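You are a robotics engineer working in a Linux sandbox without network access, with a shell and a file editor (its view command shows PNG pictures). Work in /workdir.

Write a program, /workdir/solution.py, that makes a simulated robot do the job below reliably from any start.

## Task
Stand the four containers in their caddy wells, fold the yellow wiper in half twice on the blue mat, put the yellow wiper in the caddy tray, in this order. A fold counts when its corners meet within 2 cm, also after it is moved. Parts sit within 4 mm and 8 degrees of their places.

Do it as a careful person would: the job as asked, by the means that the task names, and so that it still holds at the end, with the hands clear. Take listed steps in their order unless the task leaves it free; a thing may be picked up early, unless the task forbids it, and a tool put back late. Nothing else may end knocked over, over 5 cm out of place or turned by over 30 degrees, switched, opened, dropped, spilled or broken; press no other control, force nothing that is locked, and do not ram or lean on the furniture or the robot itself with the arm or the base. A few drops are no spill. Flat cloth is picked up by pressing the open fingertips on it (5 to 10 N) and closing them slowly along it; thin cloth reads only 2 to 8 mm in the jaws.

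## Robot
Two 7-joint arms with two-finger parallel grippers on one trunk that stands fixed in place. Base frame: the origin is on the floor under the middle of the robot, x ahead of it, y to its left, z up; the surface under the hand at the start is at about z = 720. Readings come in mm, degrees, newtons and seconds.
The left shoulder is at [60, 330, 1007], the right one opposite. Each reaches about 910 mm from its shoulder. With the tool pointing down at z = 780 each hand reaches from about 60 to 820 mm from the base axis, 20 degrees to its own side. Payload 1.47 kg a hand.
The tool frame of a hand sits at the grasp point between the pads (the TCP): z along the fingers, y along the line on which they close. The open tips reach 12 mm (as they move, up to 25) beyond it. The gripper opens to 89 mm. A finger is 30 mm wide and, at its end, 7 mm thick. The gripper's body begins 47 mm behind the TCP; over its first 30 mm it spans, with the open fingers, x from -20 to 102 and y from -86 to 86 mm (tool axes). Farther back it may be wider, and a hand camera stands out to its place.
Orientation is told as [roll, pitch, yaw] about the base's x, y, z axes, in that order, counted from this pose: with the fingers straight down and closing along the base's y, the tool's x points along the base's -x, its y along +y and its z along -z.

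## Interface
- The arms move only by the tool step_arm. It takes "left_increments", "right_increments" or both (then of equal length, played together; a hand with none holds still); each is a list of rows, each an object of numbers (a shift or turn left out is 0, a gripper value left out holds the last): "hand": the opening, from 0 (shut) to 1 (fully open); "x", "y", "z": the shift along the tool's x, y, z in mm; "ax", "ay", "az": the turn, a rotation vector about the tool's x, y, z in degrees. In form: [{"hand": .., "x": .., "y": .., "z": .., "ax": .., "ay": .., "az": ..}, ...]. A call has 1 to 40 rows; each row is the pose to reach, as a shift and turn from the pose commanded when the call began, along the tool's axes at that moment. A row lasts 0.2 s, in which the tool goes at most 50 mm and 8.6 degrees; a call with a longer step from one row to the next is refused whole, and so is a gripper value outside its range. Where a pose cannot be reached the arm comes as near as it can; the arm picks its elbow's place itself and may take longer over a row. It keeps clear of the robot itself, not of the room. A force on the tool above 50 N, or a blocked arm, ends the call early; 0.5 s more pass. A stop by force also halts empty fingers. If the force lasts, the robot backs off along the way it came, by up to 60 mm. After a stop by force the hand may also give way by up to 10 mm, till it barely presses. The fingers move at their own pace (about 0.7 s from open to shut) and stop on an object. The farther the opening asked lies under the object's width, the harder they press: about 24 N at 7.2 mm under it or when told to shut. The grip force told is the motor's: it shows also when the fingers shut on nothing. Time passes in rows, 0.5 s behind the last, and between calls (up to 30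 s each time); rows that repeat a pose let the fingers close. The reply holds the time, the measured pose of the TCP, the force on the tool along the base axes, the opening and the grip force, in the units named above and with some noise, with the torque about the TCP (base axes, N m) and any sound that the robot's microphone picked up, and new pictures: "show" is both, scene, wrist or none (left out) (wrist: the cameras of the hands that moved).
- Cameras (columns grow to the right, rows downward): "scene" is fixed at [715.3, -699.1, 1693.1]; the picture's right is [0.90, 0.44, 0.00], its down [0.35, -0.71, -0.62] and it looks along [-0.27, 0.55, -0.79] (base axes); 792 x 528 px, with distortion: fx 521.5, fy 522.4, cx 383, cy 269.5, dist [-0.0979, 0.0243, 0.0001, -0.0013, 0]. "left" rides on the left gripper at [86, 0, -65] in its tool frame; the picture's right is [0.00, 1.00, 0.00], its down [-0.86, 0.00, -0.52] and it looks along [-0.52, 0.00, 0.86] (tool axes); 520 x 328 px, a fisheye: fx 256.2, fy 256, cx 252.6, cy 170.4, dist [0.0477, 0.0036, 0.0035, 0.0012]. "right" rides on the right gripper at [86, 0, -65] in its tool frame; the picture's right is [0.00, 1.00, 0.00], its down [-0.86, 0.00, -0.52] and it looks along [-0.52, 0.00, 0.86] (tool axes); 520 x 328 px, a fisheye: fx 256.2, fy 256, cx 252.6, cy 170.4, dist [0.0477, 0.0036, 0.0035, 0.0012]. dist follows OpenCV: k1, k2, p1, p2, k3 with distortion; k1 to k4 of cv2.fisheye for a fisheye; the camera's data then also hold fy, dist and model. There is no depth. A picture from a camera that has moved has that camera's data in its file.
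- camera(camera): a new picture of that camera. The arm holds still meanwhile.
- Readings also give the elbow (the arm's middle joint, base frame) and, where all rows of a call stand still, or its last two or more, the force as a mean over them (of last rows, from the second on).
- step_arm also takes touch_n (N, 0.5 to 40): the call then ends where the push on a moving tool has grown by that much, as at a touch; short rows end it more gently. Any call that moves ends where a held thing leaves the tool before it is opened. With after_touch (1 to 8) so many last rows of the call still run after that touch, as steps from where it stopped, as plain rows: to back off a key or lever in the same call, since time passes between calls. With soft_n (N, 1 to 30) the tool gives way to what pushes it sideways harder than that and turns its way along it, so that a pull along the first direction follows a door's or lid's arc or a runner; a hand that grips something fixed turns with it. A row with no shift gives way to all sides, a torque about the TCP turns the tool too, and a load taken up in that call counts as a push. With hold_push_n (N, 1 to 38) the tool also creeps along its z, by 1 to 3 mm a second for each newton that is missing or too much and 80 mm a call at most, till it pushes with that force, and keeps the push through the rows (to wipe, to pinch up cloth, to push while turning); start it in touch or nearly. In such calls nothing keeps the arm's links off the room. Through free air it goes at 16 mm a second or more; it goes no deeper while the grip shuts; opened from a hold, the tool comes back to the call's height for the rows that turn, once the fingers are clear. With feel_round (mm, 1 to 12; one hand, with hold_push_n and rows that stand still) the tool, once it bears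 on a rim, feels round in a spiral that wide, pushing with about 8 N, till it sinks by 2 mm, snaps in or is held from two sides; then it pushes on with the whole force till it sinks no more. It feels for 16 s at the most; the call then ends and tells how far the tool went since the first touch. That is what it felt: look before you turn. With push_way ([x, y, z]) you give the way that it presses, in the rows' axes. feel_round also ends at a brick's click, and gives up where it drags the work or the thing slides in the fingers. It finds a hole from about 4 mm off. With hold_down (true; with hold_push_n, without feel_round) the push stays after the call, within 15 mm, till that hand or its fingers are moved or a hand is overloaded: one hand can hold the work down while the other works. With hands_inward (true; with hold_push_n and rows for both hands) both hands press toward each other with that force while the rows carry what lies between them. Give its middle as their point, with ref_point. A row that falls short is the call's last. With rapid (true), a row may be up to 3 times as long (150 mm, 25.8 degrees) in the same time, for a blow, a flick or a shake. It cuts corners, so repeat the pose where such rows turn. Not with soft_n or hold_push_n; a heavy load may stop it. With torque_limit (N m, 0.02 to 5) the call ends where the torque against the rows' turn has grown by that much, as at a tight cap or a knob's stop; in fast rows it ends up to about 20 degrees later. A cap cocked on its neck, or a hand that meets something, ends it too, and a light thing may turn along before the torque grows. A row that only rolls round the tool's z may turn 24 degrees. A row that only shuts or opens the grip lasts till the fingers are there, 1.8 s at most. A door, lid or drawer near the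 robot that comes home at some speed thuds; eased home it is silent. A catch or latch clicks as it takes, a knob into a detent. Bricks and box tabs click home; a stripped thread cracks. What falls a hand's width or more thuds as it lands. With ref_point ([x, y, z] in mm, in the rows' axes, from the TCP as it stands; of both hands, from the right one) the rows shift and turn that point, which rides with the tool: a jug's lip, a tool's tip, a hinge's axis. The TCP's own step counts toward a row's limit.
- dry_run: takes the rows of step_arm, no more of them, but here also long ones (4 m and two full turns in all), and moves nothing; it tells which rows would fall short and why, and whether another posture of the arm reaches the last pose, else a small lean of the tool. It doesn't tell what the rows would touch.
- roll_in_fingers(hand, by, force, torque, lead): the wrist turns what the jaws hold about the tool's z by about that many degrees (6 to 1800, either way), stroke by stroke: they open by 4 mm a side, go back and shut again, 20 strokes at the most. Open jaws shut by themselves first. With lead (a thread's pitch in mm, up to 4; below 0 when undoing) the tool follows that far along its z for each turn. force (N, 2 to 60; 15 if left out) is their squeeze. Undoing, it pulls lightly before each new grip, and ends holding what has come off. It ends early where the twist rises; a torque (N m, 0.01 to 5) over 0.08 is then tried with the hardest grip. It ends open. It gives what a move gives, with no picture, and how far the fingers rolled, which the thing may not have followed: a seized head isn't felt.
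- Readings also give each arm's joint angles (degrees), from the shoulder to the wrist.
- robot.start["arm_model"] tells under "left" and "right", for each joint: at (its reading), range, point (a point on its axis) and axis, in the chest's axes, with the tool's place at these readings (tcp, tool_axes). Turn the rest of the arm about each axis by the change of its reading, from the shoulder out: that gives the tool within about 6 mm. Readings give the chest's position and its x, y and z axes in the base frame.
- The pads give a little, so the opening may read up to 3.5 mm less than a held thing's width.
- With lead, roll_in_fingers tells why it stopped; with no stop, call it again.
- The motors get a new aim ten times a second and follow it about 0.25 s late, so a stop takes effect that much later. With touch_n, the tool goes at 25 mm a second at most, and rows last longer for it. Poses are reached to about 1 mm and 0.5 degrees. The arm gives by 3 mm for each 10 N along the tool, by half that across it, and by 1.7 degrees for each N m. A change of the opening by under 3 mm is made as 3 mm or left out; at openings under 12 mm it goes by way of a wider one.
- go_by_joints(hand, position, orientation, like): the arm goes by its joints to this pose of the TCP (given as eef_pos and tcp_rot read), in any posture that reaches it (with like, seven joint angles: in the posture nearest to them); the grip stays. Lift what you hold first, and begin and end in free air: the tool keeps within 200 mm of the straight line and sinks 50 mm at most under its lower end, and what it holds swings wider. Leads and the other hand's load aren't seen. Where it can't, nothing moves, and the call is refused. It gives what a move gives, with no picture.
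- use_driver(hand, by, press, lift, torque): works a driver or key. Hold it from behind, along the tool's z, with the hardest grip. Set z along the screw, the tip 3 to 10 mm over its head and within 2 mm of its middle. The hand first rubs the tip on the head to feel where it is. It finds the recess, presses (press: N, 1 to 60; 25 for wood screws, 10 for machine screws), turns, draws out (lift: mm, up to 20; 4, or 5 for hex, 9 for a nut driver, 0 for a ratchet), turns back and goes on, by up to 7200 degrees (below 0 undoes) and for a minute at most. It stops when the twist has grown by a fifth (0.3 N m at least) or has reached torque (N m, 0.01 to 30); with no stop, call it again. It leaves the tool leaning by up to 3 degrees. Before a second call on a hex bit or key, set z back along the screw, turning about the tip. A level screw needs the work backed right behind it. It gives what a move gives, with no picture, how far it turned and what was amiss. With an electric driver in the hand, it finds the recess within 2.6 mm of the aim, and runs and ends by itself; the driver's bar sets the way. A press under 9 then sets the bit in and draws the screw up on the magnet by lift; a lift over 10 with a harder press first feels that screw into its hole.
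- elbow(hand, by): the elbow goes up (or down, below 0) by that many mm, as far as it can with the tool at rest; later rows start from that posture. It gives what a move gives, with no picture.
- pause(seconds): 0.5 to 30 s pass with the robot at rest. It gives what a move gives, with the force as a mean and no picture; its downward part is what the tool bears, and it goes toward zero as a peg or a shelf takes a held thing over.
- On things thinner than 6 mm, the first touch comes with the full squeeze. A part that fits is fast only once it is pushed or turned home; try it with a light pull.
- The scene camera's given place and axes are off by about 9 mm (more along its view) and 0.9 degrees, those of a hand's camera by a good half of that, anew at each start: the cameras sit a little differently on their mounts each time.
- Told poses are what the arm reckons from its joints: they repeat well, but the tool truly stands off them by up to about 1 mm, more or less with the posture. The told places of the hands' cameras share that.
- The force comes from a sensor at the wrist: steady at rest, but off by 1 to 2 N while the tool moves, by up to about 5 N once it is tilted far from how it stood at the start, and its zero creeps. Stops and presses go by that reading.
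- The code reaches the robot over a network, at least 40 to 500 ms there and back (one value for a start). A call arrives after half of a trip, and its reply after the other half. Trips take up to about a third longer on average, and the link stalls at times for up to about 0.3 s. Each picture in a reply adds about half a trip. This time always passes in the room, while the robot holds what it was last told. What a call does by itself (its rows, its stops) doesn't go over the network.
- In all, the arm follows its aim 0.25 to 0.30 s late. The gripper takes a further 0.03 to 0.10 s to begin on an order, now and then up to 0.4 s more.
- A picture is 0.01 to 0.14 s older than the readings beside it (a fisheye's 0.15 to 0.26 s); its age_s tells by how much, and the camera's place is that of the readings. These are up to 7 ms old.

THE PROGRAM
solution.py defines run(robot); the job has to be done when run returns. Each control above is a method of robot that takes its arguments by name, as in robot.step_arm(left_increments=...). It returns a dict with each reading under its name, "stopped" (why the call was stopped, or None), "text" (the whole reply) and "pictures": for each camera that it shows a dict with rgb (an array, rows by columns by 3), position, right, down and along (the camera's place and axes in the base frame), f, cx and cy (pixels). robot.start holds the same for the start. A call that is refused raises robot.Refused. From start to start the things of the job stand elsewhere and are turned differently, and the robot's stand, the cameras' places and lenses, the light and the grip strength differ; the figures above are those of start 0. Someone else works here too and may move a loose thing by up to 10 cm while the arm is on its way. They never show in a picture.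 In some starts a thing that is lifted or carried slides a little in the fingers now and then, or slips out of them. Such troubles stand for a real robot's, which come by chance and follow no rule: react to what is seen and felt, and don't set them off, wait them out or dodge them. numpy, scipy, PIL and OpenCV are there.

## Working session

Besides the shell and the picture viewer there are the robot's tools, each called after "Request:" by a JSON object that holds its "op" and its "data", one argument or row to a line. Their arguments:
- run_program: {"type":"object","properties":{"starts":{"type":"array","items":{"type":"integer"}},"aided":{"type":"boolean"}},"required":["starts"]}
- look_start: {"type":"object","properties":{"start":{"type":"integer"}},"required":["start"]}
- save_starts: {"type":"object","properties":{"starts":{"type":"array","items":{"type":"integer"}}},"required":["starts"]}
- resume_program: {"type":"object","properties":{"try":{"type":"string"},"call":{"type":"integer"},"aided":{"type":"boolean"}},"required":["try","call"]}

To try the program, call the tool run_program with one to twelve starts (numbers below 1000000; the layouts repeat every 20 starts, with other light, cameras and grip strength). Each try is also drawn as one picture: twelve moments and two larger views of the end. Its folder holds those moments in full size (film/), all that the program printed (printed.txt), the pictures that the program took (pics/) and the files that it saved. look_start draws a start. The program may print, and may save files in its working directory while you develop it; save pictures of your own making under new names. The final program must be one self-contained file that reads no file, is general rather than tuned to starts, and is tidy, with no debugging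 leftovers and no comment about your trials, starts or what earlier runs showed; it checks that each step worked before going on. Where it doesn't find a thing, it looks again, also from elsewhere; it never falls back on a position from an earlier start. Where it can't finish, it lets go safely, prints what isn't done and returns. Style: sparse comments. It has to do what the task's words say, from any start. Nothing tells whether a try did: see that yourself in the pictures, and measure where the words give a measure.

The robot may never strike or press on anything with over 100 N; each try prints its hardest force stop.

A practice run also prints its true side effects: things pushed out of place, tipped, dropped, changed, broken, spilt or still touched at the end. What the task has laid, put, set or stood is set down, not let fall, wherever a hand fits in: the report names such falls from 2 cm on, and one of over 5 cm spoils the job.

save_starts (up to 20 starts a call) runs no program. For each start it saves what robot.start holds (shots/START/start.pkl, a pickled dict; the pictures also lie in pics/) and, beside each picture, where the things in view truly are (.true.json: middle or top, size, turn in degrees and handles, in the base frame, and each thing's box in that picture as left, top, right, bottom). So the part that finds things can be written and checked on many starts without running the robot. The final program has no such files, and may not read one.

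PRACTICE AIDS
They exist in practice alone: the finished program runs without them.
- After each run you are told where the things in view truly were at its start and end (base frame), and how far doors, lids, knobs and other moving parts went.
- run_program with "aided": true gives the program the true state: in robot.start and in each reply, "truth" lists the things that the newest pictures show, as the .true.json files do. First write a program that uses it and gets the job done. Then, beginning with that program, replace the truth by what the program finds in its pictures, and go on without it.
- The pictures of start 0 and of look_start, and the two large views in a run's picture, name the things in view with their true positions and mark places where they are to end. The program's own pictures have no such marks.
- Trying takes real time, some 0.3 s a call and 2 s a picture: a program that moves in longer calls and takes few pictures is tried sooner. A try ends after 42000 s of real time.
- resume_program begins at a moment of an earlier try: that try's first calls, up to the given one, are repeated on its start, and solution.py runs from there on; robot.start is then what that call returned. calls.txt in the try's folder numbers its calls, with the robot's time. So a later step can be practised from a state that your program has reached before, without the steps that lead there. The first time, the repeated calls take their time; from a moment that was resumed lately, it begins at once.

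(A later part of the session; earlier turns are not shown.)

```bash
cd /workdir && sed -n 330,660p src/p4_cloth.py
```

```text
    def toss(self, outline, toward):
        """Lift the wiper by its top layer, near this place, so that its folds fall open, and draw it onto the mat."""
        wiper = self.wiper
        spots = plane_grid(outline.middle, 150, 10.0).reshape(-1, 2)
        spots = spots[outline.at(outline.depth, spots) > min(28, 0.7 * outline.depth.max())]
        options = ((hand, over_mat(spot, 12, yaw)) for spot in spots[np.argsort(norm(spots - toward))]
                   for hand in HANDS for yaw in (180, 270 - 22 * SIDE[hand], 90 - 22 * SIDE[hand]))
        hand, pose = next((o for o in options if wiper.can_touch(*o)), (None, None))
        if hand is None:
            raise Trouble("the wiper cannot be taken where it lies")
        wiper.make_room([h for h in HANDS if h != hand], SIDE[hand] * min(SIDE[hand] * pose.y, SIDE[hand] * wiper.lane - 100))
        wiper.pinch({hand: pose}, push=6)
        x, y, way = min(self.bench.middle, 570), wiper.lane + 60, SIDE[hand]
        path = [(pose[:2], 200), ((x, y - way * 150), 385), ((x, y - way * 130), 340), ((x, y + way * 190), 10)]
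        wiper.draw(hand, [over_mat(spot, height, pose.yaw) for spot, height in path], 140)
        wiper.release([hand], PINCH_OPENING)
        self.forget()
        wiper.spot, self.trailing, self.let_go_at = np.array([x, y]), np.array([0, -way]), [(path[-1][0], 0.3)]

    def midline(self, outline):
        """The pair at both ends of the middle line, if a whole edge was wiped and the wiper lies flat from there on."""
        tips = sorted((c.tip for c in outline.corners() if c.quality > 0.4), key=lambda tip: tip[0])[:2]
        if self.trailing[0] >= 0 or len(tips) < 2 or abs(norm(tips[0] - tips[1]) - CLOTH) > 9:
            return None
        tips.sort(key=lambda tip: -tip[1])
        ends = []
        for tip, way in zip(tips, (-1, 1)):
            side = np.roll(outline.points, -norm(outline.points - tip).argmin(), 0)[::way]
            ends.append([side[np.argmax(norm(side - tip) > length)] for length in (CLOTH / 2 - 1, 205)])
        (left, _), (right, _) = ends
        take = Pair(*(left + right) / 2, bearing(left - right), norm(left - right) - 28, 8, 180, 180)
        note("  midline?", norm(tips[0] - tips[1]), norm(np.subtract(*ends)), np.array(take))  #D
        flat = np.all(np.abs(norm(np.subtract(*ends)) - CLOTH + 8) < (12, 20))
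        return take if flat and self.wiper.can_take(take) else None

    def run(self):
        """Spread the wiper till it can be folded; gives the pair that takes it for that."""
        wiper, areas = self.wiper, []
        for count in range(SPREAD_ROUNDS):
            outline = wiper.look()
            take = self.midline(outline)
            if take:
                self.forget()
                return take
            if not self.bad_spots:
                areas.append(outline.area / CLOTH ** 2)
            stuck = len(areas) > 2 and np.ptp(areas[-3:]) < 0.03 or len(self.bad_spots) > 4
            choice = None if stuck or self.bench.in_tray(outline.middle, -40) else self.choose(outline)
            note("ROUND", count, "area", outline.area / CLOTH ** 2, "t", self.arms.state["t"], choice and [(h.tip.round().tolist(), round(h.out), round(float(h.belief), 2)) for h in choice[0].values()], stuck)  #D
            try:
                if choice is None:
                    areas = []
                    self.toss(outline, outline.middle)
                elif self.take(*choice):
                    self.hang_and_lay(choice[0])
            except Trouble as trouble:
                note("TROUBLE", str(trouble), self.arms.state["t"]); dump(self.arms)  #D
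                if choice:
                    self.bad_spots.append(min(choice[0].values(), key=lambda hold: hold.belief).tip)
                wiper.let_go()
        raise Trouble("the wiper does not lie flat")


class Folding:
    """Folds the wiper in half by lifting it at both ends of the fold line and laying the halves down together."""

    def __init__(self, wiper):
        self.wiper, self.arms, self.bench = wiper, wiper.arms, wiper.bench

    def first(self, take):
        """Leaves a strip that points away from the robot, with the fold on its right."""
        wiper = self.wiper
        wiper.pinch(pair_poses(take))
        hang = take._replace(height=158, gap=CLOTH - 30)
        goal = shifted(hang._replace(x=max(wiper.near_edge + 172, 450), y=max(wiper.lane + 40, 0.36 * wiper.near_edge),
                                     line=12), 62)
        wiper.sweep([wiper.pair(), hang], 80)
        peek("fold hang")  #D
        wiped = wiper.over_the_edge(hang._replace(y=wiper.lane), 55)
        path = [shifted(goal, -back, height=height, lean=-lean) for back, height, lean in FIRST_LAY]
        wiper.sweep([hang, *wiped, shifted(wiped[-1], 50, height=150), path[0]], 90)
        peek("wiped")  #D
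        for leg in zip(path, path[1:]):
            wiper.sweep(leg, 80)
        wiper.release(HANDS)
        wiper.spot = np.array(shifted(goal, -62)[:2])

    def clamp_ridge(self, take):
        """Lift the folded side till both layers rise in one ridge, and close the left hand on its open end."""
        wiper, arms = self.wiper, self.arms
        left, right = pair_poses(take).values()
        across = heading(take.line)
        for height, pitch in ((25, 4), (50, 9), (56, 13), (60, 18)):
            sunk = take.gap + 25 - np.sqrt((take.gap + 25) ** 2 - height ** 2)
            wiper.draw("right", [tilted(over_mat(right[:2] + sunk * across, height, right.yaw), pitch * across)], 60)
            if height < 50:
                continue
            arms.go({"left": left._replace(z=800)}, opening=34)
            arms.go({"left": left}, speed=50)
            self.bench.look("left"); tell("tent")  #D
            arms.send({"left": [{"hand": width / JAW_SPAN} for width in (28, 22, 16, 0)]})
            arms.grip(["left"], 0)
            peek("clamped %.1f" % arms.width("left"))  #D
            if 3.2 < arms.width("left") < 7.5:
                return
            arms.grip(["left"], 34)
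            arms.rise(["left"], 790)
        raise Trouble("the fingers did not get both layers")

    def second(self):
        """Leaves a packet with the new fold on its far side."""
        wiper, arms = self.wiper, self.arms
        middle, turn, size = wiper.look().rectangle()
        take = Pair(*(middle - 1.5 * heading(turn + 90)), turn + 90, size[1] - 37, 5, 180, 0)
        if np.any(np.abs(size - [CLOTH + 1, CLOTH / 2]) > 10) or not wiper.can_take(take):
            raise Trouble("the first fold is uneven")
        left, right = pair_poses(take).values()
        arms.go({"left": over_mat(left[:2] + 135 * heading(take.line), 156, left.yaw),
                 "right": within_reach("right", right._replace(z=TRAVEL_Z))}, speed=240)
        wiper.pinch({"right": right._replace(z=right.z + 3)}, 52)
        if arms.width("right") < ONE_LAYER:
            wiper.release(["right"], 52)
            wiper.pinch({"right": right._replace(z=right.z + 3)}, 52)
        self.clamp_ridge(take)
        take = take._replace(splay=4.5)
        arms.go(pair_poses(take._replace(height=55)), speed=60)
        hang = take._replace(height=158)
        wiper.sweep([take._replace(height=55), hang], 80)
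        peek("fold hang")  #D
        wiped = wiper.over_the_edge(hang._replace(y=wiper.lane - 20), 55)
        goal = wiped[-1]._replace(x=max(wiper.near_edge + 190, 470), height=14, lean=-30)
        wiper.sweep([hang, *wiped, goal], 80)
        wiper.release(HANDS)
        wiper.spot = np.array(shifted(goal, -62)[:2])


class Packet:
    """The twice folded wiper. Its last fold faces `heads`; its four corners lie at the far end of the diagonal."""

    def __init__(self, wiper):
        self.wiper, self.arms, self.bench = wiper, wiper.arms, wiper.bench
        self.heads = 0.0
        self.look()

    def look(self):
        self.outline = outline = self.wiper.look()
        self.middle, turn, size = outline.rectangle()
        quarters = round((self.heads - turn) / 90)
        self.heads, self.size = turn + 90 * quarters, np.roll(size, quarters)
        self.diagonal = self.heads + 135
        along, across = turned(outline.points - self.middle, -self.diagonal).T
        chord = across[np.abs(along - along.max() + 30) < 1.5]
        self.fan = np.ptp(chord) - 66
        self.tip = self.middle + turned([along.max(), (chord.min() + chord.max()) / 2], self.diagonal)
        note("  PACKET size", self.size, "fan", self.fan, "heads", self.heads, "true", stack_true(self)); closeups(self)  #D

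    def at_corners(self, depth, height, opening):
        """A hand and its pose that far in from the corners' tip, closing across the diagonal if it is open."""
        spot = self.tip - depth * heading(self.diagonal)
        height += self.bench.ground(spot) - MAT_Z
        options = [(h, over_mat(spot, height, self.diagonal + turn + 90 * (opening == 0))) for h in HANDS for turn in (0, 180)]
        options = [o for o in options if self.wiper.can_touch(*o, opening)]
        if not options:
            raise Trouble("the wiper's corners cannot be reached")
        hand, pose = max(options, key=lambda o: min(reach_margin(*o), 60) - 0.3 * abs(wrist_turn(*o)) + 10 * SIDE[o[0]])
        self.wiper.make_room([h for h in HANDS if h != hand], spot[1])
        return hand, pose

    def square_up(self):
        """Push corners that are fanned out together from both sides."""
        opening = min(self.fan + 62, JAW_SPAN)
        hand, pose = self.at_corners(9, 1 - 7 * (opening > 80), opening)
        self.wiper.reach_down({hand: pose}, opening)
        self.wiper.press([hand], 4, end=17)
        self.wiper.release([hand], 32)
        self.look()

    def corners_meet(self):
        """Feel with a fingertip whether all four layers reach the tip, since a short one may lie hidden."""
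        arms = self.arms
        hand, pose = self.at_corners(30, 14, 0)
        self.wiper.reach_down({hand: pose}, 0)
        heights = []
        for depth in (55, 27, 22, 17, 12):
            over = Pose(*(self.tip - (depth + 7) * heading(self.diagonal)), *pose[2:])
            arms.go({hand: over})
            arms.go({hand: over._replace(z=over.z - 8)})
            arms.send({hand: [{"z": 0.0}] * 8}, hold_push_n=1.8)
            heights.append(arms.pose(hand).z)
            note("    feel", depth, heights[-1] - pose.z + 14, arms.read(hand, "force")[2])  #D
            arms.rise([hand], pose.z)
        arms.rise([hand], TRAVEL_Z)
        peek("probed")  #D
        return true_gap() < 18

    def is_square(self):
        return np.all(np.abs(self.size - CLOTH / 2 - 3) < 12) and self.fan < 15

    def carrying(self, spot, height, lean):
        return tilted(over_mat(spot, height, self.heads - 90), -lean * heading(self.heads))

    def scoop(self):
        """Sweep the last fold into the right hand; gives the place of the fingertips."""
        wiper, out = self.wiper, heading(self.heads)
        pose = self.carrying(self.middle + (self.size[0] / 2 - 7) * out, 9, 0)
        if not wiper.can_touch("right", pose):
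            raise Trouble("the wiper's fold cannot be reached")
        wiper.make_room(["left"], self.middle[1])
        for opening in (46, 38, 52):
            wiper.reach_down({"right": pose}, opening)
            wiper.press(["right"], 5, inward=-out)
            if 3 < self.arms.width("right") < 8.5:
                return np.array(self.arms.pose("right")[:2])
            wiper.release(["right"], 30)
            self.look()
            pose = self.carrying(self.middle + (self.size[0] / 2 - 5) * out, 9, 0)
        raise Trouble("the fingers did not get all layers")

    def lay_again(self):
        """Let the layers hang from the fold and draw them over the edge of the bench once more."""
        wiper, out = self.wiper, heading(self.heads)
        start = self.scoop()
        wiper.draw("right", [self.carrying(start - back * out, height, 0) for back, height in ((40, 80), (60, 160))], 60)
        self.heads, edge, y = 0.0, wiper.near_edge, wiper.lane - 20
        path = ((edge - 45, 160, 15), (edge - 45, 60, 22), (edge + 105, 50, 25), (max(edge + 190, 470), 14, 30))
        wiper.draw("right", [self.carrying((x, y), height, lean) for x, height, lean in path])
        wiper.release(["right"])
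        wiper.spot = np.array([path[-1][0] - 62, y])
        self.look()

    def tidy(self):
        """Bring the four corners together; tells whether they meet."""
        for attempt in range(3):
            if attempt:
                self.lay_again()
            if self.fan > 50 or np.any(np.abs(self.size - CLOTH / 2) > 28):
                return False
            if self.fan > 7:
                self.square_up()
            if self.corners_meet() and self.is_square():
                return True
        return False

    def store(self):
        """Draw the wiper by its fold low over the rim into the tray; tells whether it lies there still folded."""
        wiper, bench = self.wiper, self.bench
        tray, turn = bench.caddy[:2], bench.caddy[2]
        spot = self.scoop() + 15 * heading(self.heads)
        wiper.draw("right", [self.carrying(spot, 36, 20)], 50)
        for goal in tray + turned([(-6, 200), (-6, -55)], turn):
            way, track = bearing(goal - spot), []
            for spot in np.linspace(spot, goal, int(norm(goal - spot) / 14) + 2)[1:]:
                self.heads += 8 * np.sin(np.radians(way - self.heads))
                track.append(self.carrying(spot, 36, 20))
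            wiper.spot = spot - 62 * heading(self.heads)
            if self.arms.play({"right": track}) or not wiper.held("right"):
                raise Trouble("the wiper slipped out")
        self.heads = turn - 90
        wiper.draw("right", [self.carrying(tray + turned((-6, -75), turn), 16, 25)], 60)
        wiper.release(["right"])
        self.look()
        return bench.in_tray(self.outline.points, -2).all() and self.is_square()


def fold_and_store(bench):
    """Tells whether the wiper lies folded in the tray; a fold that has not come out is shaken open and made again."""
    wiper = Wiper(bench)
    spreading, folding = Spreading(wiper), Folding(wiper)
    for attempt in range(FOLD_TRIES):
        try:
            take = spreading.run()
            note("FLAT", wiper.arms.state["t"])  #D
            folding.first(take)
            folding.second()
            packet = Packet(wiper)
            if packet.tidy() and packet.store():
                return True
            note("REDO", wiper.arms.state["t"])  #D
            if attempt < FOLD_TRIES - 1:
                spreading.toss(packet.outline, packet.tip)
        except Trouble as trouble:
            note("TROUBLE", str(trouble), wiper.arms.state["t"]); dump(wiper.arms)  #D
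            print(f"Trying again, since {trouble}.")
            spreading.forget()
            wiper.let_go()
    return False


# ---------------------------------------------------------------- the job

def do_job(bench, to_do):
    """Work off the steps in their order, striking each from the list once it is seen to be done."""
    for shift in (0, 70, -40, 130):
        try:
            bench.survey(shift)
            break
        except Trouble as trouble:
            print(f"Looking again, since {trouble}.")
    else:
        raise Trouble("the mat and the caddy were not found")
    containers = Containers(bench)
    containers.run()
    save_bench(bench); note("CLOTH", len(bench.seated), bench.arms.state["t"], bench.middle, bench.caddy)  #D
    for container in bench.seated:
        del to_do[container]
    if len(bench.seated) == len(CONTAINERS) and fold_and_store(bench):
        del to_do["wiper"]
        containers.confirm()
        to_do.update({c: f"the {c.name} has left its well" for c in CONTAINERS if c not in bench.seated})


def run(robot):
    bench = Bench(robot)
    to_do = {c: f"the {c.name} does not stand in its well" for c in CONTAINERS}
    to_do["wiper"] = "the wiper does not lie folded in the tray"
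    try:
        do_job(bench, to_do)
    except (Trouble, robot.Refused) as trouble:
        print(f"Giving up, since {trouble}.")
        Containers(bench).empty_hands()
    bench.arms.park(HANDS)
    note("RESULT", not to_do, bench.arms.state["t"])  #D
    print("Not done: " + "; ".join(to_do.values()) + "." if to_do else "Done.")
```

```bash
cd /workdir && cat src/p2_vision.py
```

```text
# ---------------------------------------------------------------- seeing

MAT_COLOUR = np.array([85.0, 125.0, 170.0], np.float32)
UP = np.array([0.0, 0.0, 1.0])

# bands and lid: (height, radius, colour) on the side and on top; well: its place from the tray's middle.
Container = namedtuple("Container", "name radius height grasp bands lid well rim_radius")
VIAL = Container("lens fluid vial", 11.5, 88, 81, ((16, 11.5, "warm"), (42, 11.5, "white"), (79, 11, "orange")),
                 (88, 11, "orange"), (139.5, 20.0), 13.7)
SWABS = Container("swab canister", 16.5, 106, 86, ((25, 15.7, "white"), (48, 15.7, "white"), (98, 16.5, "green")),
                  (106, 16.3, "green"), (139.5, -95.8), 18.0)
DUSTER = Container("duster can", 20.5, 125, 92,
                   ((20, 20.5, "red"), (52, 20.5, "white"), (93, 20.5, "red"), (116, 17.5, "dark")),
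                   (125, 17.5, "grey"), (139.5, -35.9), 22.9)
RINSE = Container("rinse bottle", 25.5, 140, 96, ((18, 25.5, "white"), (85, 25.5, "white"), (110, 12.6, "blue")),
                  (117, 12.6, "blue"), (139.5, 81.7), 28.1)
CONTAINERS = (VIAL, SWABS, DUSTER, RINSE)
WELL_TOP, TRAY_TOP, CADDY_FLOOR = 754.0, 741.3, 724.0
TRAY_HALF = np.array([101.4, 115.7])


def plane_grid(centre, half, step):
    """Points of a top view whose rows run along x and whose columns run along y."""
    hx, hy = np.broadcast_to(half, 2)
    xs, ys = np.arange(-hx, hx + 1e-6, step), np.arange(-hy, hy + 1e-6, step)
    return np.stack(np.meshgrid(xs, ys, indexing="ij"), -1) + centre


def turned(points, angle):
    return np.asarray(points) @ np.array([heading(angle), heading(angle + 90)])


def peak_offsets(profiles, offsets):
    """Place and height of each profile's peak, between the samples."""
    best = np.clip(profiles.argmax(1), 1, len(offsets) - 2)
    a, b, c = (profiles[np.arange(len(best)), best + k] for k in (-1, 0, 1))
    shift = np.clip((a - c) / np.minimum(2 * (a - 2 * b + c), -1e-9), -1, 1)
    return offsets[best] + shift * (offsets[1] - offsets[0]), b


def blueness(view):
    r, b = view.rgb[..., 0], view.rgb[..., 2]
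    return cv2.GaussianBlur((b - r) / (b + r + 20), (0, 0), 1.0)


def mat_colour(view):
    blue = blueness(view) > 0.17
    return np.median(view.rgb[blue], axis=0) if blue.sum() > 2000 else MAT_COLOUR


def colour_maps(view):
    """Which pixels have which colour, judged against the mat's own."""
    gain = MAT_COLOUR / mat_colour(view)
    gain = gain.mean() * (gain / gain.mean()) ** 0.7
    hsv = cv2.cvtColor(cv2.GaussianBlur(view.rgb * gain / 255, (0, 0), 0.7).astype(np.float32), cv2.COLOR_RGB2HSV)
    hue, sat, value = wrap(hsv[..., 0] - 150) + 150, hsv[..., 1], hsv[..., 2]
    mat_hue = cv2.cvtColor((mat_colour(view) * gain / 255).astype(np.float32)[None, None], cv2.COLOR_RGB2HSV)[0, 0, 0]
    maps = {"red": (hue < 11) & (sat > 0.35),
            "orange": (hue > 9) & (hue < np.where(view.rgb[..., 0] > 250, 44, 37)) & (sat > 0.26) & (value > 0.25),
            "warm": (hue < 37) & (sat > 0.15) | (value < 0.25),
            "green": (hue > 95) & (hue < 175) & (sat > 0.27) & (value > 0.15),
            "blue": (hue < 255) & ((hue > 205) & (sat > 0.63) | (hue > mat_hue + 8) & (sat > 0.25)),
            "white": (sat < 0.33) & (value > 0.36),
            "grey": (sat < 0.3) & (value < 0.8),
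            "dark": (sat < 0.45) & (value < 0.42),
            "yellow": (hue > 39) & (hue < 75) & (sat > 0.42) & (value > 0.15)}
    return {name: cv2.GaussianBlur(m.astype(np.float32), (0, 0), 1.0) for name, m in maps.items()}


def mat_edge_pixels(view, middle, turn, search):
    """Pixels on the mat's near and far edge, each with the sign of its side."""
    colour = mat_colour(view)
    chroma = cv2.GaussianBlur((view.rgb[..., 2] - view.rgb[..., 0]) / (colour[2] - colour[0]), (0, 0), 0.8)
    offsets = np.arange(-search, search + 0.1, 0.5)
    pixels, sides = [np.zeros((0, 2))], [np.zeros(0)]
    for side in (-1, 1):
        out = side * heading(turn)
        line = [middle, 0] + out * MAT_DEPTH / 2 + np.arange(-800, 800, 8)[:, None] * heading(turn + 90)
        line = line[view.sees(lift(line, MAT_Z), 14) & (norm(line - view.origin[:2]) < 1.7 * (view.origin[2] - MAT_Z))]
        if not len(line):
            continue
        across = lift(line[:, None] + offsets[:, None] * out, MAT_Z)
        where, _ = peak_offsets(-ndimage.gaussian_filter1d(view.sample(chroma, across), 3, order=1), offsets)
        edge = line + where[:, None] * out
        inner, outer = (view.sample(chroma, lift(edge + d * out, MAT_Z)) for d in (-7, 7))
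        good = (inner > 0.55) & (np.abs(outer) < 0.4 * inner) & (np.abs(where) < search - 1)
        pixels.append(view.project(lift(edge[good], MAT_Z)))
        sides.append(np.full(good.sum(), side))
    return np.concatenate(pixels), np.concatenate(sides)


def find_mat(views):
    """The x of the mat's middle, roughly."""
    grid = plane_grid([550, 0], (450, 600), 3.0)
    steps = 0
    for view in views:
        blue = view.sample(np.where(blueness(view) > 0.15, 2, 1).astype(np.float32), lift(grid, MAT_Z))
        steps = steps + ((blue[4:] - blue[:-4]) * (blue[4:] * blue[:-4] > 0.9)).sum(1)
    span = int(round(MAT_DEPTH / 3))
    score = ndimage.gaussian_filter1d(steps[:-span] - steps[span:], 2)
    return grid[score.argmax() + 2, 0, 0] + MAT_DEPTH / 2


def caddy_rims(caddy):
    """Points on the rims of the wells and the tray, with their normals; caddy is the tray's x, y and turn."""
    ring, along = heading(np.arange(0, 360, 12)).T, np.linspace(-0.85, 0.85, 20)
    points = [lift(c.well + ring * c.rim_radius, WELL_TOP) for c in CONTAINERS]
    normals = [ring] * len(CONTAINERS)
    for out in heading(np.arange(0, 360, 90)).T:
        points.append(lift((out + along[:, None] * out[::-1]) * TRAY_HALF, TRAY_TOP))
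        normals.append(np.tile(out, (len(along), 1)))
    points = np.concatenate(points)
    return lift(turned(points[:, :2], caddy[2]) + caddy[:2], points[:, 2]), turned(np.concatenate(normals), caddy[2])


def rim_pixels(view, caddy, search):
    """Which of the rim points show as a bright line nearby, and at which pixels."""
    points, normals = caddy_rims(caddy)
    offsets = np.arange(-search - 3, search + 3.1, 0.25)
    across = points[:, None] + offsets[:, None] * lift(normals, 0)[:, None]
    profiles = view.sample(np.log(view.rgb[..., 0] + 5), across)
    ridge = -ndimage.gaussian_filter1d(profiles, 5, order=2)
    where, strength = peak_offsets(ridge[:, 10:-10], offsets[10:-10])
    found = points + where[:, None] * lift(normals, 0)
    good = ((strength > 0.001) & (np.abs(where) < search) & view.sees(points, 8)
            & (np.abs(view.sample(blueness(view), found)) < 0.16) & (profiles.min(1) > 3.3))
    return good, view.project(found)


def rim_errors(view, caddy, good, pixels):
    points, normals = caddy_rims(caddy)
    return ((view.on_plane(pixels, points[:, 2]) - points[:, :2]) * normals).sum(1)[good]


def fit_caddy(views, caddy, searches=(4, 2.5)):
    """The caddy's pose near a guess, and the share of its rims that lie where that pose has them."""
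    for search in searches:
        seen = [(v, *rim_pixels(v, caddy, search)) for v in views]
        start = np.array(caddy, float)

        def errors(p):
            return np.concatenate([(p - start) / 10] + [rim_errors(v, p, good, uv) for v, good, uv in seen])

        caddy = least_squares(errors, start, loss="soft_l1", f_scale=0.5).x
    return caddy, np.sum(np.abs(errors(caddy)[3:]) < 1.2) / len(views) / len(seen[0][1])


def find_caddy(view, centre, half):
    """Search for the pattern of the rims around a point; gives the best pose and its share of rims."""
    grid, size = plane_grid(centre, np.add(half, 190), 2.0), 95
    grey = np.log(view.rgb[..., 0] + 5)
    ridges = []
    for z in (WELL_TOP, TRAY_TOP):
        top = view.sample(grey, lift(grid, z))
        ridge = np.clip(top - cv2.medianBlur(top, 5), 0, 0.1)
        ridges.append(cv2.GaussianBlur(ridge * (view.sample(blueness(view), lift(grid, z)) < 0.16), (0, 0), 1.0))
    guesses = []
    for turn in np.arange(-30, 31, 2.5):
        points, _ = caddy_rims(np.array([0, 0, turn]))
        score = 0
        for ridge, z in zip(ridges, (WELL_TOP, TRAY_TOP)):
            pattern = np.zeros((2 * size + 1,) * 2, np.float32)
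            cells = np.clip(np.round(points[points[:, 2] == z, :2] / 2).astype(int) + size, 0, 2 * size)
            pattern[cells[:, 0], cells[:, 1]] = 1
            score = score + cv2.matchTemplate(ridge, pattern, cv2.TM_CCORR)
        i, j = np.unravel_index(score.argmax(), score.shape)
        guesses.append((score.max(), *grid[i + size, j + size], turn))
    return max((fit_caddy([view], np.array(g[1:])) for g in sorted(guesses)[-3:]), key=lambda fit: fit[1])


def calibrate(views, middle, caddy):
    """Fit both camera mounts so that the mat's edges and the caddy's rims agree in all views."""
    guess = np.r_[np.zeros(12), middle, 0.0, caddy]
    spread = np.tile([4.0, 4.0, 5.0, 0.5, 0.5, 0.5], 2)
    mount = {"left": slice(0, 6), "right": slice(6, 12)}
    for search, rim_search in ((22, 0), (9, 0), (5, 4), (5, 2.5)):
        edges = [(v, h, *mat_edge_pixels(v, guess[12], guess[13], search)) for h in HANDS for v in views[h]]
        if rim_search == 4:
            guess[14:] = find_caddy(views["right"][0], guess[14:16], 20)[0]
        rims = [(v, *rim_pixels(v, guess[14:], rim_search)) for v in views["right"] if rim_search]

        def errors(p):
            parts = [p[:12] / spread, (p[14:] - caddy) / 50]
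            for view, hand, pixels, sides in edges:
                view.remount(p[mount[hand]])
                points = view.on_plane(pixels, MAT_Z)
                weight = 250 / norm(lift(points, MAT_Z) - view.origin)
                parts.append(((points - [p[12], 0]) @ heading(p[13]) - sides * MAT_DEPTH / 2) * weight)
            return np.concatenate(parts + [rim_errors(v, p[14:], good, uv) for v, good, uv in rims])

        guess = least_squares(errors, guess, loss="soft_l1", f_scale=0.7).x
        left_over = errors(guess)[15:]
    if len(left_over) < 300 or np.median(np.abs(left_over)) > 1.0:
        raise Trouble("the mat's edges and the caddy's rims are not clear")
    return {h: guess[mount[h]] for h in HANDS}, guess[12], guess[14:]


def facing(view, feet, axis):
    """For containers on these feet: unit vectors across the axis, toward the camera and sideways, and the distance."""
    toward = view.origin - feet
    toward = toward - (toward @ axis)[:, None] * axis
    distance = np.maximum(norm(toward), 1e-3)
    toward = toward / distance[:, None]
    return toward[:, None], np.cross(axis, toward)[:, None], distance[:, None]


def colour_score(view, maps, container, feet, axis=UP):
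    """How well the colours at each place are those of the container, from 0 to 1."""
    toward, sideways, distance = facing(view, feet, axis)
    around = np.radians([-45.0, 0.0, 45.0])[:, None]
    total = weight = 0
    for height, radius, colour in container.bands:
        points = (feet[:, None] + (height + 5 * around) * axis
                  + radius * (np.cos(around) * toward + np.sin(around) * sideways))
        open_to_view = np.clip((distance[:, 0] - radius) / (0.25 * norm(view.origin - points[:, 1])), 0.05, 1)
        share = open_to_view * (1 if colour in ("white", "warm", "dark") else 2)
        total, weight = total + share * view.sample(maps[colour], points).mean(1), weight + share
    if axis[2] > 0.5:
        height, radius, colour = container.lid
        around = np.radians([0.0, 90.0, 180.0, 270.0])[:, None]
        points = feet[:, None] + height * axis + 0.7 * radius * (np.cos(around) * toward + np.sin(around) * sideways)
        share = 0.5 if colour == "grey" else 1.2
        total, weight = total + share * view.sample(maps[colour], points).mean(1), weight + share
    return total / weight


def outline_score(view, container, feet, axis=UP):
    """How sharply the picture changes across the outline that the container would have at each place."""
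    toward, sideways, distance = facing(view, feet, axis)
    gap = 1.2 * norm(view.origin - feet.mean(0) - 60 * axis) / view.picture["f"]
    points, steps = [], []
    radius = container.bands[0][1]
    cosine = np.clip(radius / distance, 0, 1)[..., None]
    for side, height in itertools.product((-1, 1), np.linspace(8, 0.62 * container.height, 12)):
        out = cosine * toward + side * np.sqrt(1 - cosine ** 2) * sideways
        points.append(feet[:, None] + height * axis + radius * out)
        steps.append(out * gap)
    around = np.radians(np.arange(0, 360, 15))[:, None]
    out = np.cos(around) * toward + np.sin(around) * sideways
    points.append(feet[:, None] + container.lid[0] * axis + container.lid[1] * out)
    steps.append(out * gap)
    points, steps = np.concatenate(points, 1), np.concatenate(steps, 1)
    image = cv2.GaussianBlur(np.log(view.rgb + 15), (0, 0), 0.8)
    change = norm(view.sample(image, points + steps) - view.sample(image, points - steps))
    return np.sqrt(change * view.sees(points, 4)).mean(1)


def best_point(grid, score):
    i, j = np.unravel_index(score.argmax(), score.shape)
    return np.array([peak_offsets(score[None, :, j], grid[:, j, 0])[0][0],
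                     peak_offsets(score[None, i, :], grid[i, :, 1])[0][0]])


def find_upright(views, container, centre, half, z=MAT_Z):
    """Where the container stands, and how well its colours fit in the best view."""
    maps = [colour_maps(v) for v in views]
    grid = plane_grid(centre, half, 4.0)
    feet = lift(grid, z).reshape(-1, 3)
    score = sum(colour_score(v, m, container, feet) ** 3 for v, m in zip(views, maps))
    spot = best_point(grid, ndimage.gaussian_filter(score.reshape(grid.shape[:2]), 0.8))
    for half, step in ((8, 1.0), (1.5, 0.5)):
        grid = plane_grid(spot, half, step)
        feet = lift(grid, z).reshape(-1, 3)
        fits = [colour_score(v, m, container, feet) for v, m in zip(views, maps)]
        score = sum(outline_score(v, container, feet) * (fit.max() > 0.5) + 0.15 * fit for v, fit in zip(views, fits))
        spot = best_point(grid, score.reshape(grid.shape[:2]))
    return spot, max(colour_score(v, m, container, lift([spot], z))[0] for v, m in zip(views, maps))


def find_lying(views, container, centre, half, z=MAT_Z):
    """The middle and heading (foot to top) of a container that lies on its side, and how well its colours fit."""
    maps = [colour_maps(v) for v in views]

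    def search(grid, angles, outline):
        best = (-1.0,)
        for angle in angles:
            axis = lift(heading(angle), 0)
            feet = lift(grid, z + container.radius).reshape(-1, 3) - axis * container.height / 2
            fits = [colour_score(v, m, container, feet, axis) for v, m in zip(views, maps)]
            score = sum(fit ** 3 + (2 * outline_score(v, container, feet, axis) if outline else 0)
                        for v, fit in zip(views, fits))
            k = score.argmax()
            best = max(best, (score[k], *grid.reshape(-1, 2)[k], angle, max(fit[k] for fit in fits)))
        return np.array(best[1:3]), best[3], best[4]

    middle, angle, _ = search(plane_grid(centre, half, 8.0), np.arange(0, 360, 12), False)
    middle, angle, _ = search(plane_grid(middle, 12, 2.0), angle + np.arange(-15, 16, 3), True)
    return search(plane_grid(middle, 3, 1.0), angle + np.arange(-2, 2.1), True)


# ---------------------------------------------------------------- seeing the wiper

CLOTH = 296.0
Corner = namedtuple("Corner", "tip legs quality")


class Outline:
    """The wiper's outline on the mat, as points 1 mm apart that run counterclockwise."""

    def __init__(self, view, centre, near_edge, z=MAT_Z + 2):
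        grid = plane_grid(centre, (260, 420), 1.0)
        points = lift(grid, z)
        r, g, b = cv2.split(view.sample(view.rgb, points))
        warm = np.minimum(r, g)
        mask = ((warm - b) / (warm + b + 20) > 0.2) & (g > 0.68 * r) & (grid[..., 0] > near_edge - 25)
        mask = cv2.morphologyEx(mask.astype(np.uint8), cv2.MORPH_OPEN, np.ones((3, 3), np.uint8))
        contours = cv2.findContours(mask, cv2.RETR_EXTERNAL, cv2.CHAIN_APPROX_NONE)[0]
        contour = max(contours, key=cv2.contourArea, default=None)
        if contour is None or cv2.contourArea(contour) < 5000:
            raise Trouble("the wiper is not in view")
        self.origin, self.area = grid[0, 0], cv2.contourArea(contour)
        self.shade = cv2.GaussianBlur(np.log(warm + 10), (0, 0), 1.5)
        self.mask = cv2.drawContours(np.zeros_like(mask), [contour], 0, 1, -1)
        self.middle, self.depth = grid[self.mask > 0].mean(0), ndimage.distance_transform_edt(self.mask)
        line = ndimage.gaussian_filter1d(contour[:, 0, ::-1].astype(float), 1.5, axis=0, mode="wrap") + self.origin
        if cv2.contourArea(line.astype(np.float32), True) < 0:
            line = line[::-1]
        length = np.r_[0, np.cumsum(norm(np.diff(line, axis=0)))]
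        self.points = np.stack([np.interp(np.arange(length[-1]), length, c) for c in line.T], -1)
        self.whole = view.sees(lift(self.points, z), 3).all()

    def at(self, image, points):
        return ndimage.map_coordinates(image, np.moveaxis(points - self.origin, -1, 0), order=1)

    def corners(self):
        """Tips of the outline, rated by how much they look like a bare corner of the cloth."""
        points, count = self.points, len(self.points)
        ahead, behind = np.roll(points, -22, 0) - points, np.roll(points, 22, 0) - points
        opening = (bearing(behind.T) - bearing(ahead.T)) % 360
        found = []
        for i in np.flatnonzero((opening == ndimage.minimum_filter1d(opening, 31, mode="wrap")) & (opening < 135)):
            legs, anchors, bent = [], [], 0
            for way in (1, -1):
                leg = points[(i + way * np.arange(6, 36)) % count]
                _, spread, axes = np.linalg.svd(leg - leg.mean(0), full_matrices=False)
                legs.append(axes[0] * np.sign(axes[0] @ (leg[-1] - leg[0])))
                anchors.append(leg.mean(0))
                bent = max(bent, spread[1] / np.sqrt(len(leg)))
            legs = np.array(legs)
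            angle = (bearing(legs[1]) - bearing(legs[0])) % 360
            if not 25 < angle < 150:
                continue
            tip = anchors[0] + legs[0] * np.linalg.solve((legs * [[1], [-1]]).T, anchors[1] - anchors[0])[0]
            blunt = norm(tip - points[i])
            patch = self.at(self.shade, tip + plane_grid([22, 22], 16, 2.0) @ legs)
            flaws = np.array([(angle - 90) / 22, bent / 1.2, max(blunt - 2.5, 0) / 4, patch.std() / 0.12])
            found.append(Corner(tip if blunt < 8 else points[i], legs, 1 / (1 + flaws @ flaws)))
        return sorted(found, key=lambda corner: -corner.quality)

    def rectangle(self):
        """The middle, turn (within 45 degrees) and size of the rectangle that the outline's straight parts lie on."""
        points = self.points
        normals = bearing((np.roll(points, -8, 0) - np.roll(points, 8, 0)).T) - 90
        turn = np.degrees(np.angle(np.exp(4j * np.radians(normals)).sum())) / 4
        for width in (6.0, 3.0, 2.0):
            weights = np.exp(-(wrap(normals - turn, 90) / width) ** 2) + 1e-9
            turn += np.average(wrap(normals - turn, 90), weights=weights)
        local = turned(points - self.middle, -turn)
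        middle = self.middle + turned((np.percentile(local, 8, 0) + np.percentile(local, 92, 0)) / 2, turn)
        reach = np.array([np.median(self.extent(middle, turn + a, np.linspace(-50, 50, 11))) for a in (0, 90, 180, 270)])
        note("  rect", middle, turn, reach[:2] + reach[2:])  #D
        return middle + turned((reach[:2] - reach[2:]) / 2, turn), turn, reach[:2] + reach[2:]

    def extent(self, start, direction, offsets):
        """How far the wiper reaches in a direction, along lines at these offsets to its left."""
        steps = np.arange(0, 330, 0.5)
        lines = start + np.asarray(offsets)[:, None, None] * heading(direction + 90) + steps[:, None] * heading(direction)
        inside = self.at(self.mask.astype(np.float32), lines) > 0.5
        return np.where(inside.any(1), steps[-1] - steps[inside[:, ::-1].argmax(1)], 0)
```

```bash
cd /workdir && cut -c1-220 runs/112_start3/log.txt | head -90; cat runs/112_start3/printed.txt; ls runs/112_start3 | head -20
```

```text
survey {'left': array([-2.9,  0.6,  7.4,  0.3,  0.4,  0.3]), 'right': array([ 2.7,  9. ,  1.8,  0.1, -0.3, -0.1])} 479.68 [ 419.2 -389.    -0.1]
  see lens fluid vial [484.2 249.9] 0.87 ('v6', [0.2, 0.9])
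  see swab canister [333. 133.] 0.70 ('v6', [-0.0, 2.0])
  see duster can [371.3 260. ] 0.93 ('v6', [1.3, 1.0])
  see rinse bottle [569.  283.4] 0.94 ('v6', [-0.0, 0.4])
STAND lens fluid vial 19.60
  see swab canister [361.2 248.8] 0.19 ('v7', [28.2, 117.8])
  see duster can [371.7 258.5] 0.93 ('v7', [1.7, -0.5])
  see rinse bottle [570.2 284. ] 1.00 ('v7', [1.2, 1.0])
  over lens fluid vial [484.8 249.9] 0.91 ('v7', [0.8, 0.9])
  near lens fluid vial [484.6 249.5] 0.93 ('v8', [0.6, 0.5]) yaw 50.00 gap 24.06
  grip left 22.90 27.3 [ 0.2  0.3 -0.1]
  route [[485.0, 249.0, 819.0, 50.0, 0.0, 0.0], [475.0, 230.0, 819.0, 75.0, 0.0, 0.0], [465.0, 210.0, 819.0, 100.0, 0.0, 0.0]]
  sag 0
  set True 1.60 [0.  0.4 0.7]
  see swab canister [332.5 132.5] 0.99 ('v11', [-0.5, 1.5])
  see duster can [370.9 259.3] 0.91 ('v11', [0.9, 0.3])
  see rinse bottle [569.7 282.6] 1.00 ('v11', [0.7, -0.4])
  over lens fluid vial [464.8 209.2] 0.86 ('v11', [-0.2, 0.2])
  near lens fluid vial [465.4 209.2] 0.89 ('v12', [0.4, 0.2]) yaw 280.00 gap 26.92
  grip right 22.90 27.5 [-0.2 -0.1  0.1]
  route [[466.0, 209.0, 863.0, 280.0, 0.0, 0.0], [512.0, -80.0, 863.0, 275.0, 0.0, 0.0], [559.0, -369.0, 863.0, 270.0, 0.0, 0.0]]
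  sag 0
  caddy [ 0.7 -0.2 -0. ] 0.58
  down True [ 1.  -0.2 -1.  -0.1  0.   0. ] [-0.2  0.1  0.4]
STAND swab canister 79.70
  see duster can [271.1 212.5] 0.36 ('v16', [-98.9, -46.5])
  over swab canister [332.6 130.8] 0.96 ('v16', [-0.4, -0.2])
  near swab canister [332.3 131.1] 0.98 ('v17', [-0.7, 0.1]) yaw 270.00 gap 25.01
  grip right 32.50 27.5 [-0.2 -0.1  0.3]
  route [[332.0, 131.0, 868.0, 270.0, 0.0, 0.0], [540.0, -447.0, 868.0, 270.0, 0.0, 0.0], [558.0, -485.0, 868.0, 270.0, 0.0, 0.0]]
  sag 0
  caddy [0.8 0.  0.1] 0.41
  down True [-0.1 -0.6 55.9  0.1  0.2 -0.1] [-0.1  0.   0.4]
  sag 16
  feel [ 0.6 -0.1 55.4  0.1 -0.5  0.6] .8, -11.6, 49.8, -99.0]
right_elbow: [176.1, -405.0, 1271.1]
right joints allow a turn about the tool's z of: [290.0, -110.0]
the right tool went since the first touch: [-0.3, 0.4, -0.5]
chest position: [-0.3, 0.1, 1007.1]
chest axes: [[1.0, 0.0, 0.0002], [0.0, 1.0, -0.0001], [-0.0002, 0.0001, 1.0]]
  sag 15
  feel [ 6.4  1.2 55.4 -0.8  0.5 -0.2] 1.4, -11.0, 51.6, -98.5]
right_elbow: [182.0, -409.2, 1267.0]
right joints allow a turn about the tool's z of: [290.0, -100.0]
the right tool went since the first touch: [5.8, 1.3, -0.1]
chest position: [-0.3, 0.2, 1007.1]
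chest axes: [[1.0, 0.0, 0.0002], [0.0, 1.0, -0.0002], [-0.0002, 0.0002, 1.0]]
  sag 16
  route [[565.0, -484.0, 868.0, 269.0, 0.0, 0.0], [600.0, -414.0, 868.0, 300.0, 0.0, 0.0], [645.0, -225.0, 868.0, 330.0, 0.0, 0.0]]
  sag 15
TROUBLE the swab canister slipped [ 380.3  549.2 1021.8  179.8    0.    -0.2] [ 564.6 -483.9  865.3  269.1    0.1    0. ] 138.70
  seated? swab canister [18.6 18.4] 0.61
  lying? swab canister [ 550.7 -413. ] 304.00 1.00 ('v26', [-20.3, 51.0])
  lying? swab canister [ 661.7 -515. ] 147.00 1.00 ('v27', [90.7, -51.0])
  lying? swab canister [ 536.7 -455. ] 116.00 0.99 ('v28', [-34.3, 9.0])
  lying? swab canister [ 564.7 -436. ] 85.00 1.00 ('v29', [-6.3, 28.0])
TROUBLE the swab canister cannot be taken where it lies [ 380.3  549.2 1021.8  179.8    0.1   -0.2] [ 536.  -454.8  899.6  116.     0.     0. ] 159.80
  seated? swab canister [-1.3 17.2] 0.39
  lying? swab canister [ 568.7 -453. ] 133.00 0.99 ('v31', [-2.3, 11.0])
  see swab canister [ 573.8 -436. ] 0.96 ('v31', [2.8, 28.0])
STAND swab canister 166.90
  over swab canister [ 582.9 -443.7] 0.82 ('v32', [11.9, 20.3])
  over swab canister [ 578.7 -444.1] 0.81 ('v33', [7.7, 19.9])
  near swab canister [ 584.2 -449.1] 0.88 ('v34', [13.2, 14.9]) yaw 300.00 gap 49.36
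TROUBLE the hand met something over the swab canister [ 380.2  549.2 1021.8  179.8    0.1   -0.2] [ 584.4 -449.8  825.8  300.2    0.1    0.3] 177.90
  seated? swab canister [ 3.  14.1] 0.40
  lying? swab canister [ 569.7 -452. ] 129.00 0.99 ('v36', [-2.3, 12.0])
  see swab canister [ 576.3 -435.7] 0.98 ('v36', [4.3, 28.3])
STAND duster can 190.40
  see rinse bottle [568.7 281.8] 1.00 ('v37', [-0.3, -1.2])
  over duster can [369.9 259.3] 0.82 ('v37', [-0.1, 0.3])
  near duster can [369.7 258.6] 0.87 ('v38', [-0.3, -0.4]) yaw 270.00 gap 100.00
  grip right 40.90 22.7 [ 0.5 -0.4  0.1]
  route [[369.0, 258.0, 976.0, 270.0, 0.0, 0.0], [464.0, -84.0, 976.0, 270.0, 0.0, 0.0], [559.0, -425.0, 976.0, 270.0, 0.0, 0.0]]
  sag 0
  caddy [ 3.2 -3.5  0.6] 0.40
  route [[558.0, -426.0, 976.0, 270.0, 0.0, 0.0], [560.0, -427.0, 976.0, 270.0, 0.0, 0.0], [562.0, -427.0, 976.0, 270.0, 0.0, 0.0]]
  sag 0
  caddy [-0.   0.2  0.1] 0.42
  down True [ 0.5 -0.1 -0.6 -0.2  0.1  0.3] [ 0.  -0.7  0.2]
STAND rinse bottle 230.40
  over rinse bottle [569.7 284.2] 0.99 ('v44', [0.7, 1.2])
  near rinse bottle [569.9 284.1] 0.99 ('v45', [0.9, 1.1]) yaw 180.00 gap 68.20
  grip left 49.30 26.8 [-0.1 -0.1  0. ]
  route [[570.0, 284.0, 834.0, 180.0, 0.0, 0.0], [547.0, 225.0, 834.0, 180.0, 0.0, 0.0], [525.0, 165.0, 834.0, 180.0, 0.0, 0.0]]
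  sag 0
  set True 0.20 [ 0.1  0.  -2. ]
  over rinse bottle [523.7 164.3] 0.99 ('v48', [-0.3, -0.7])
  near rinse bottle [524.3 164.5] 0.99 ('v49', [0.3, -0.5]) yaw 270.00 gap 100.00
Not done: the swab canister does not stand in its well; the wiper does not lie folded in the tray.
bench.pkl
calls.txt
film
film.png
log.txt
pics
printed.txt
solution.py
v001_left.pkl
v002_right.pkl
v003_left.pkl
v004_right.pkl
v005_left.pkl
v006_right.pkl
v007_left.pkl
v008_left.pkl
v009_left.pkl
v010_left.pkl
v011_right.pkl
v012_right.pkl
```

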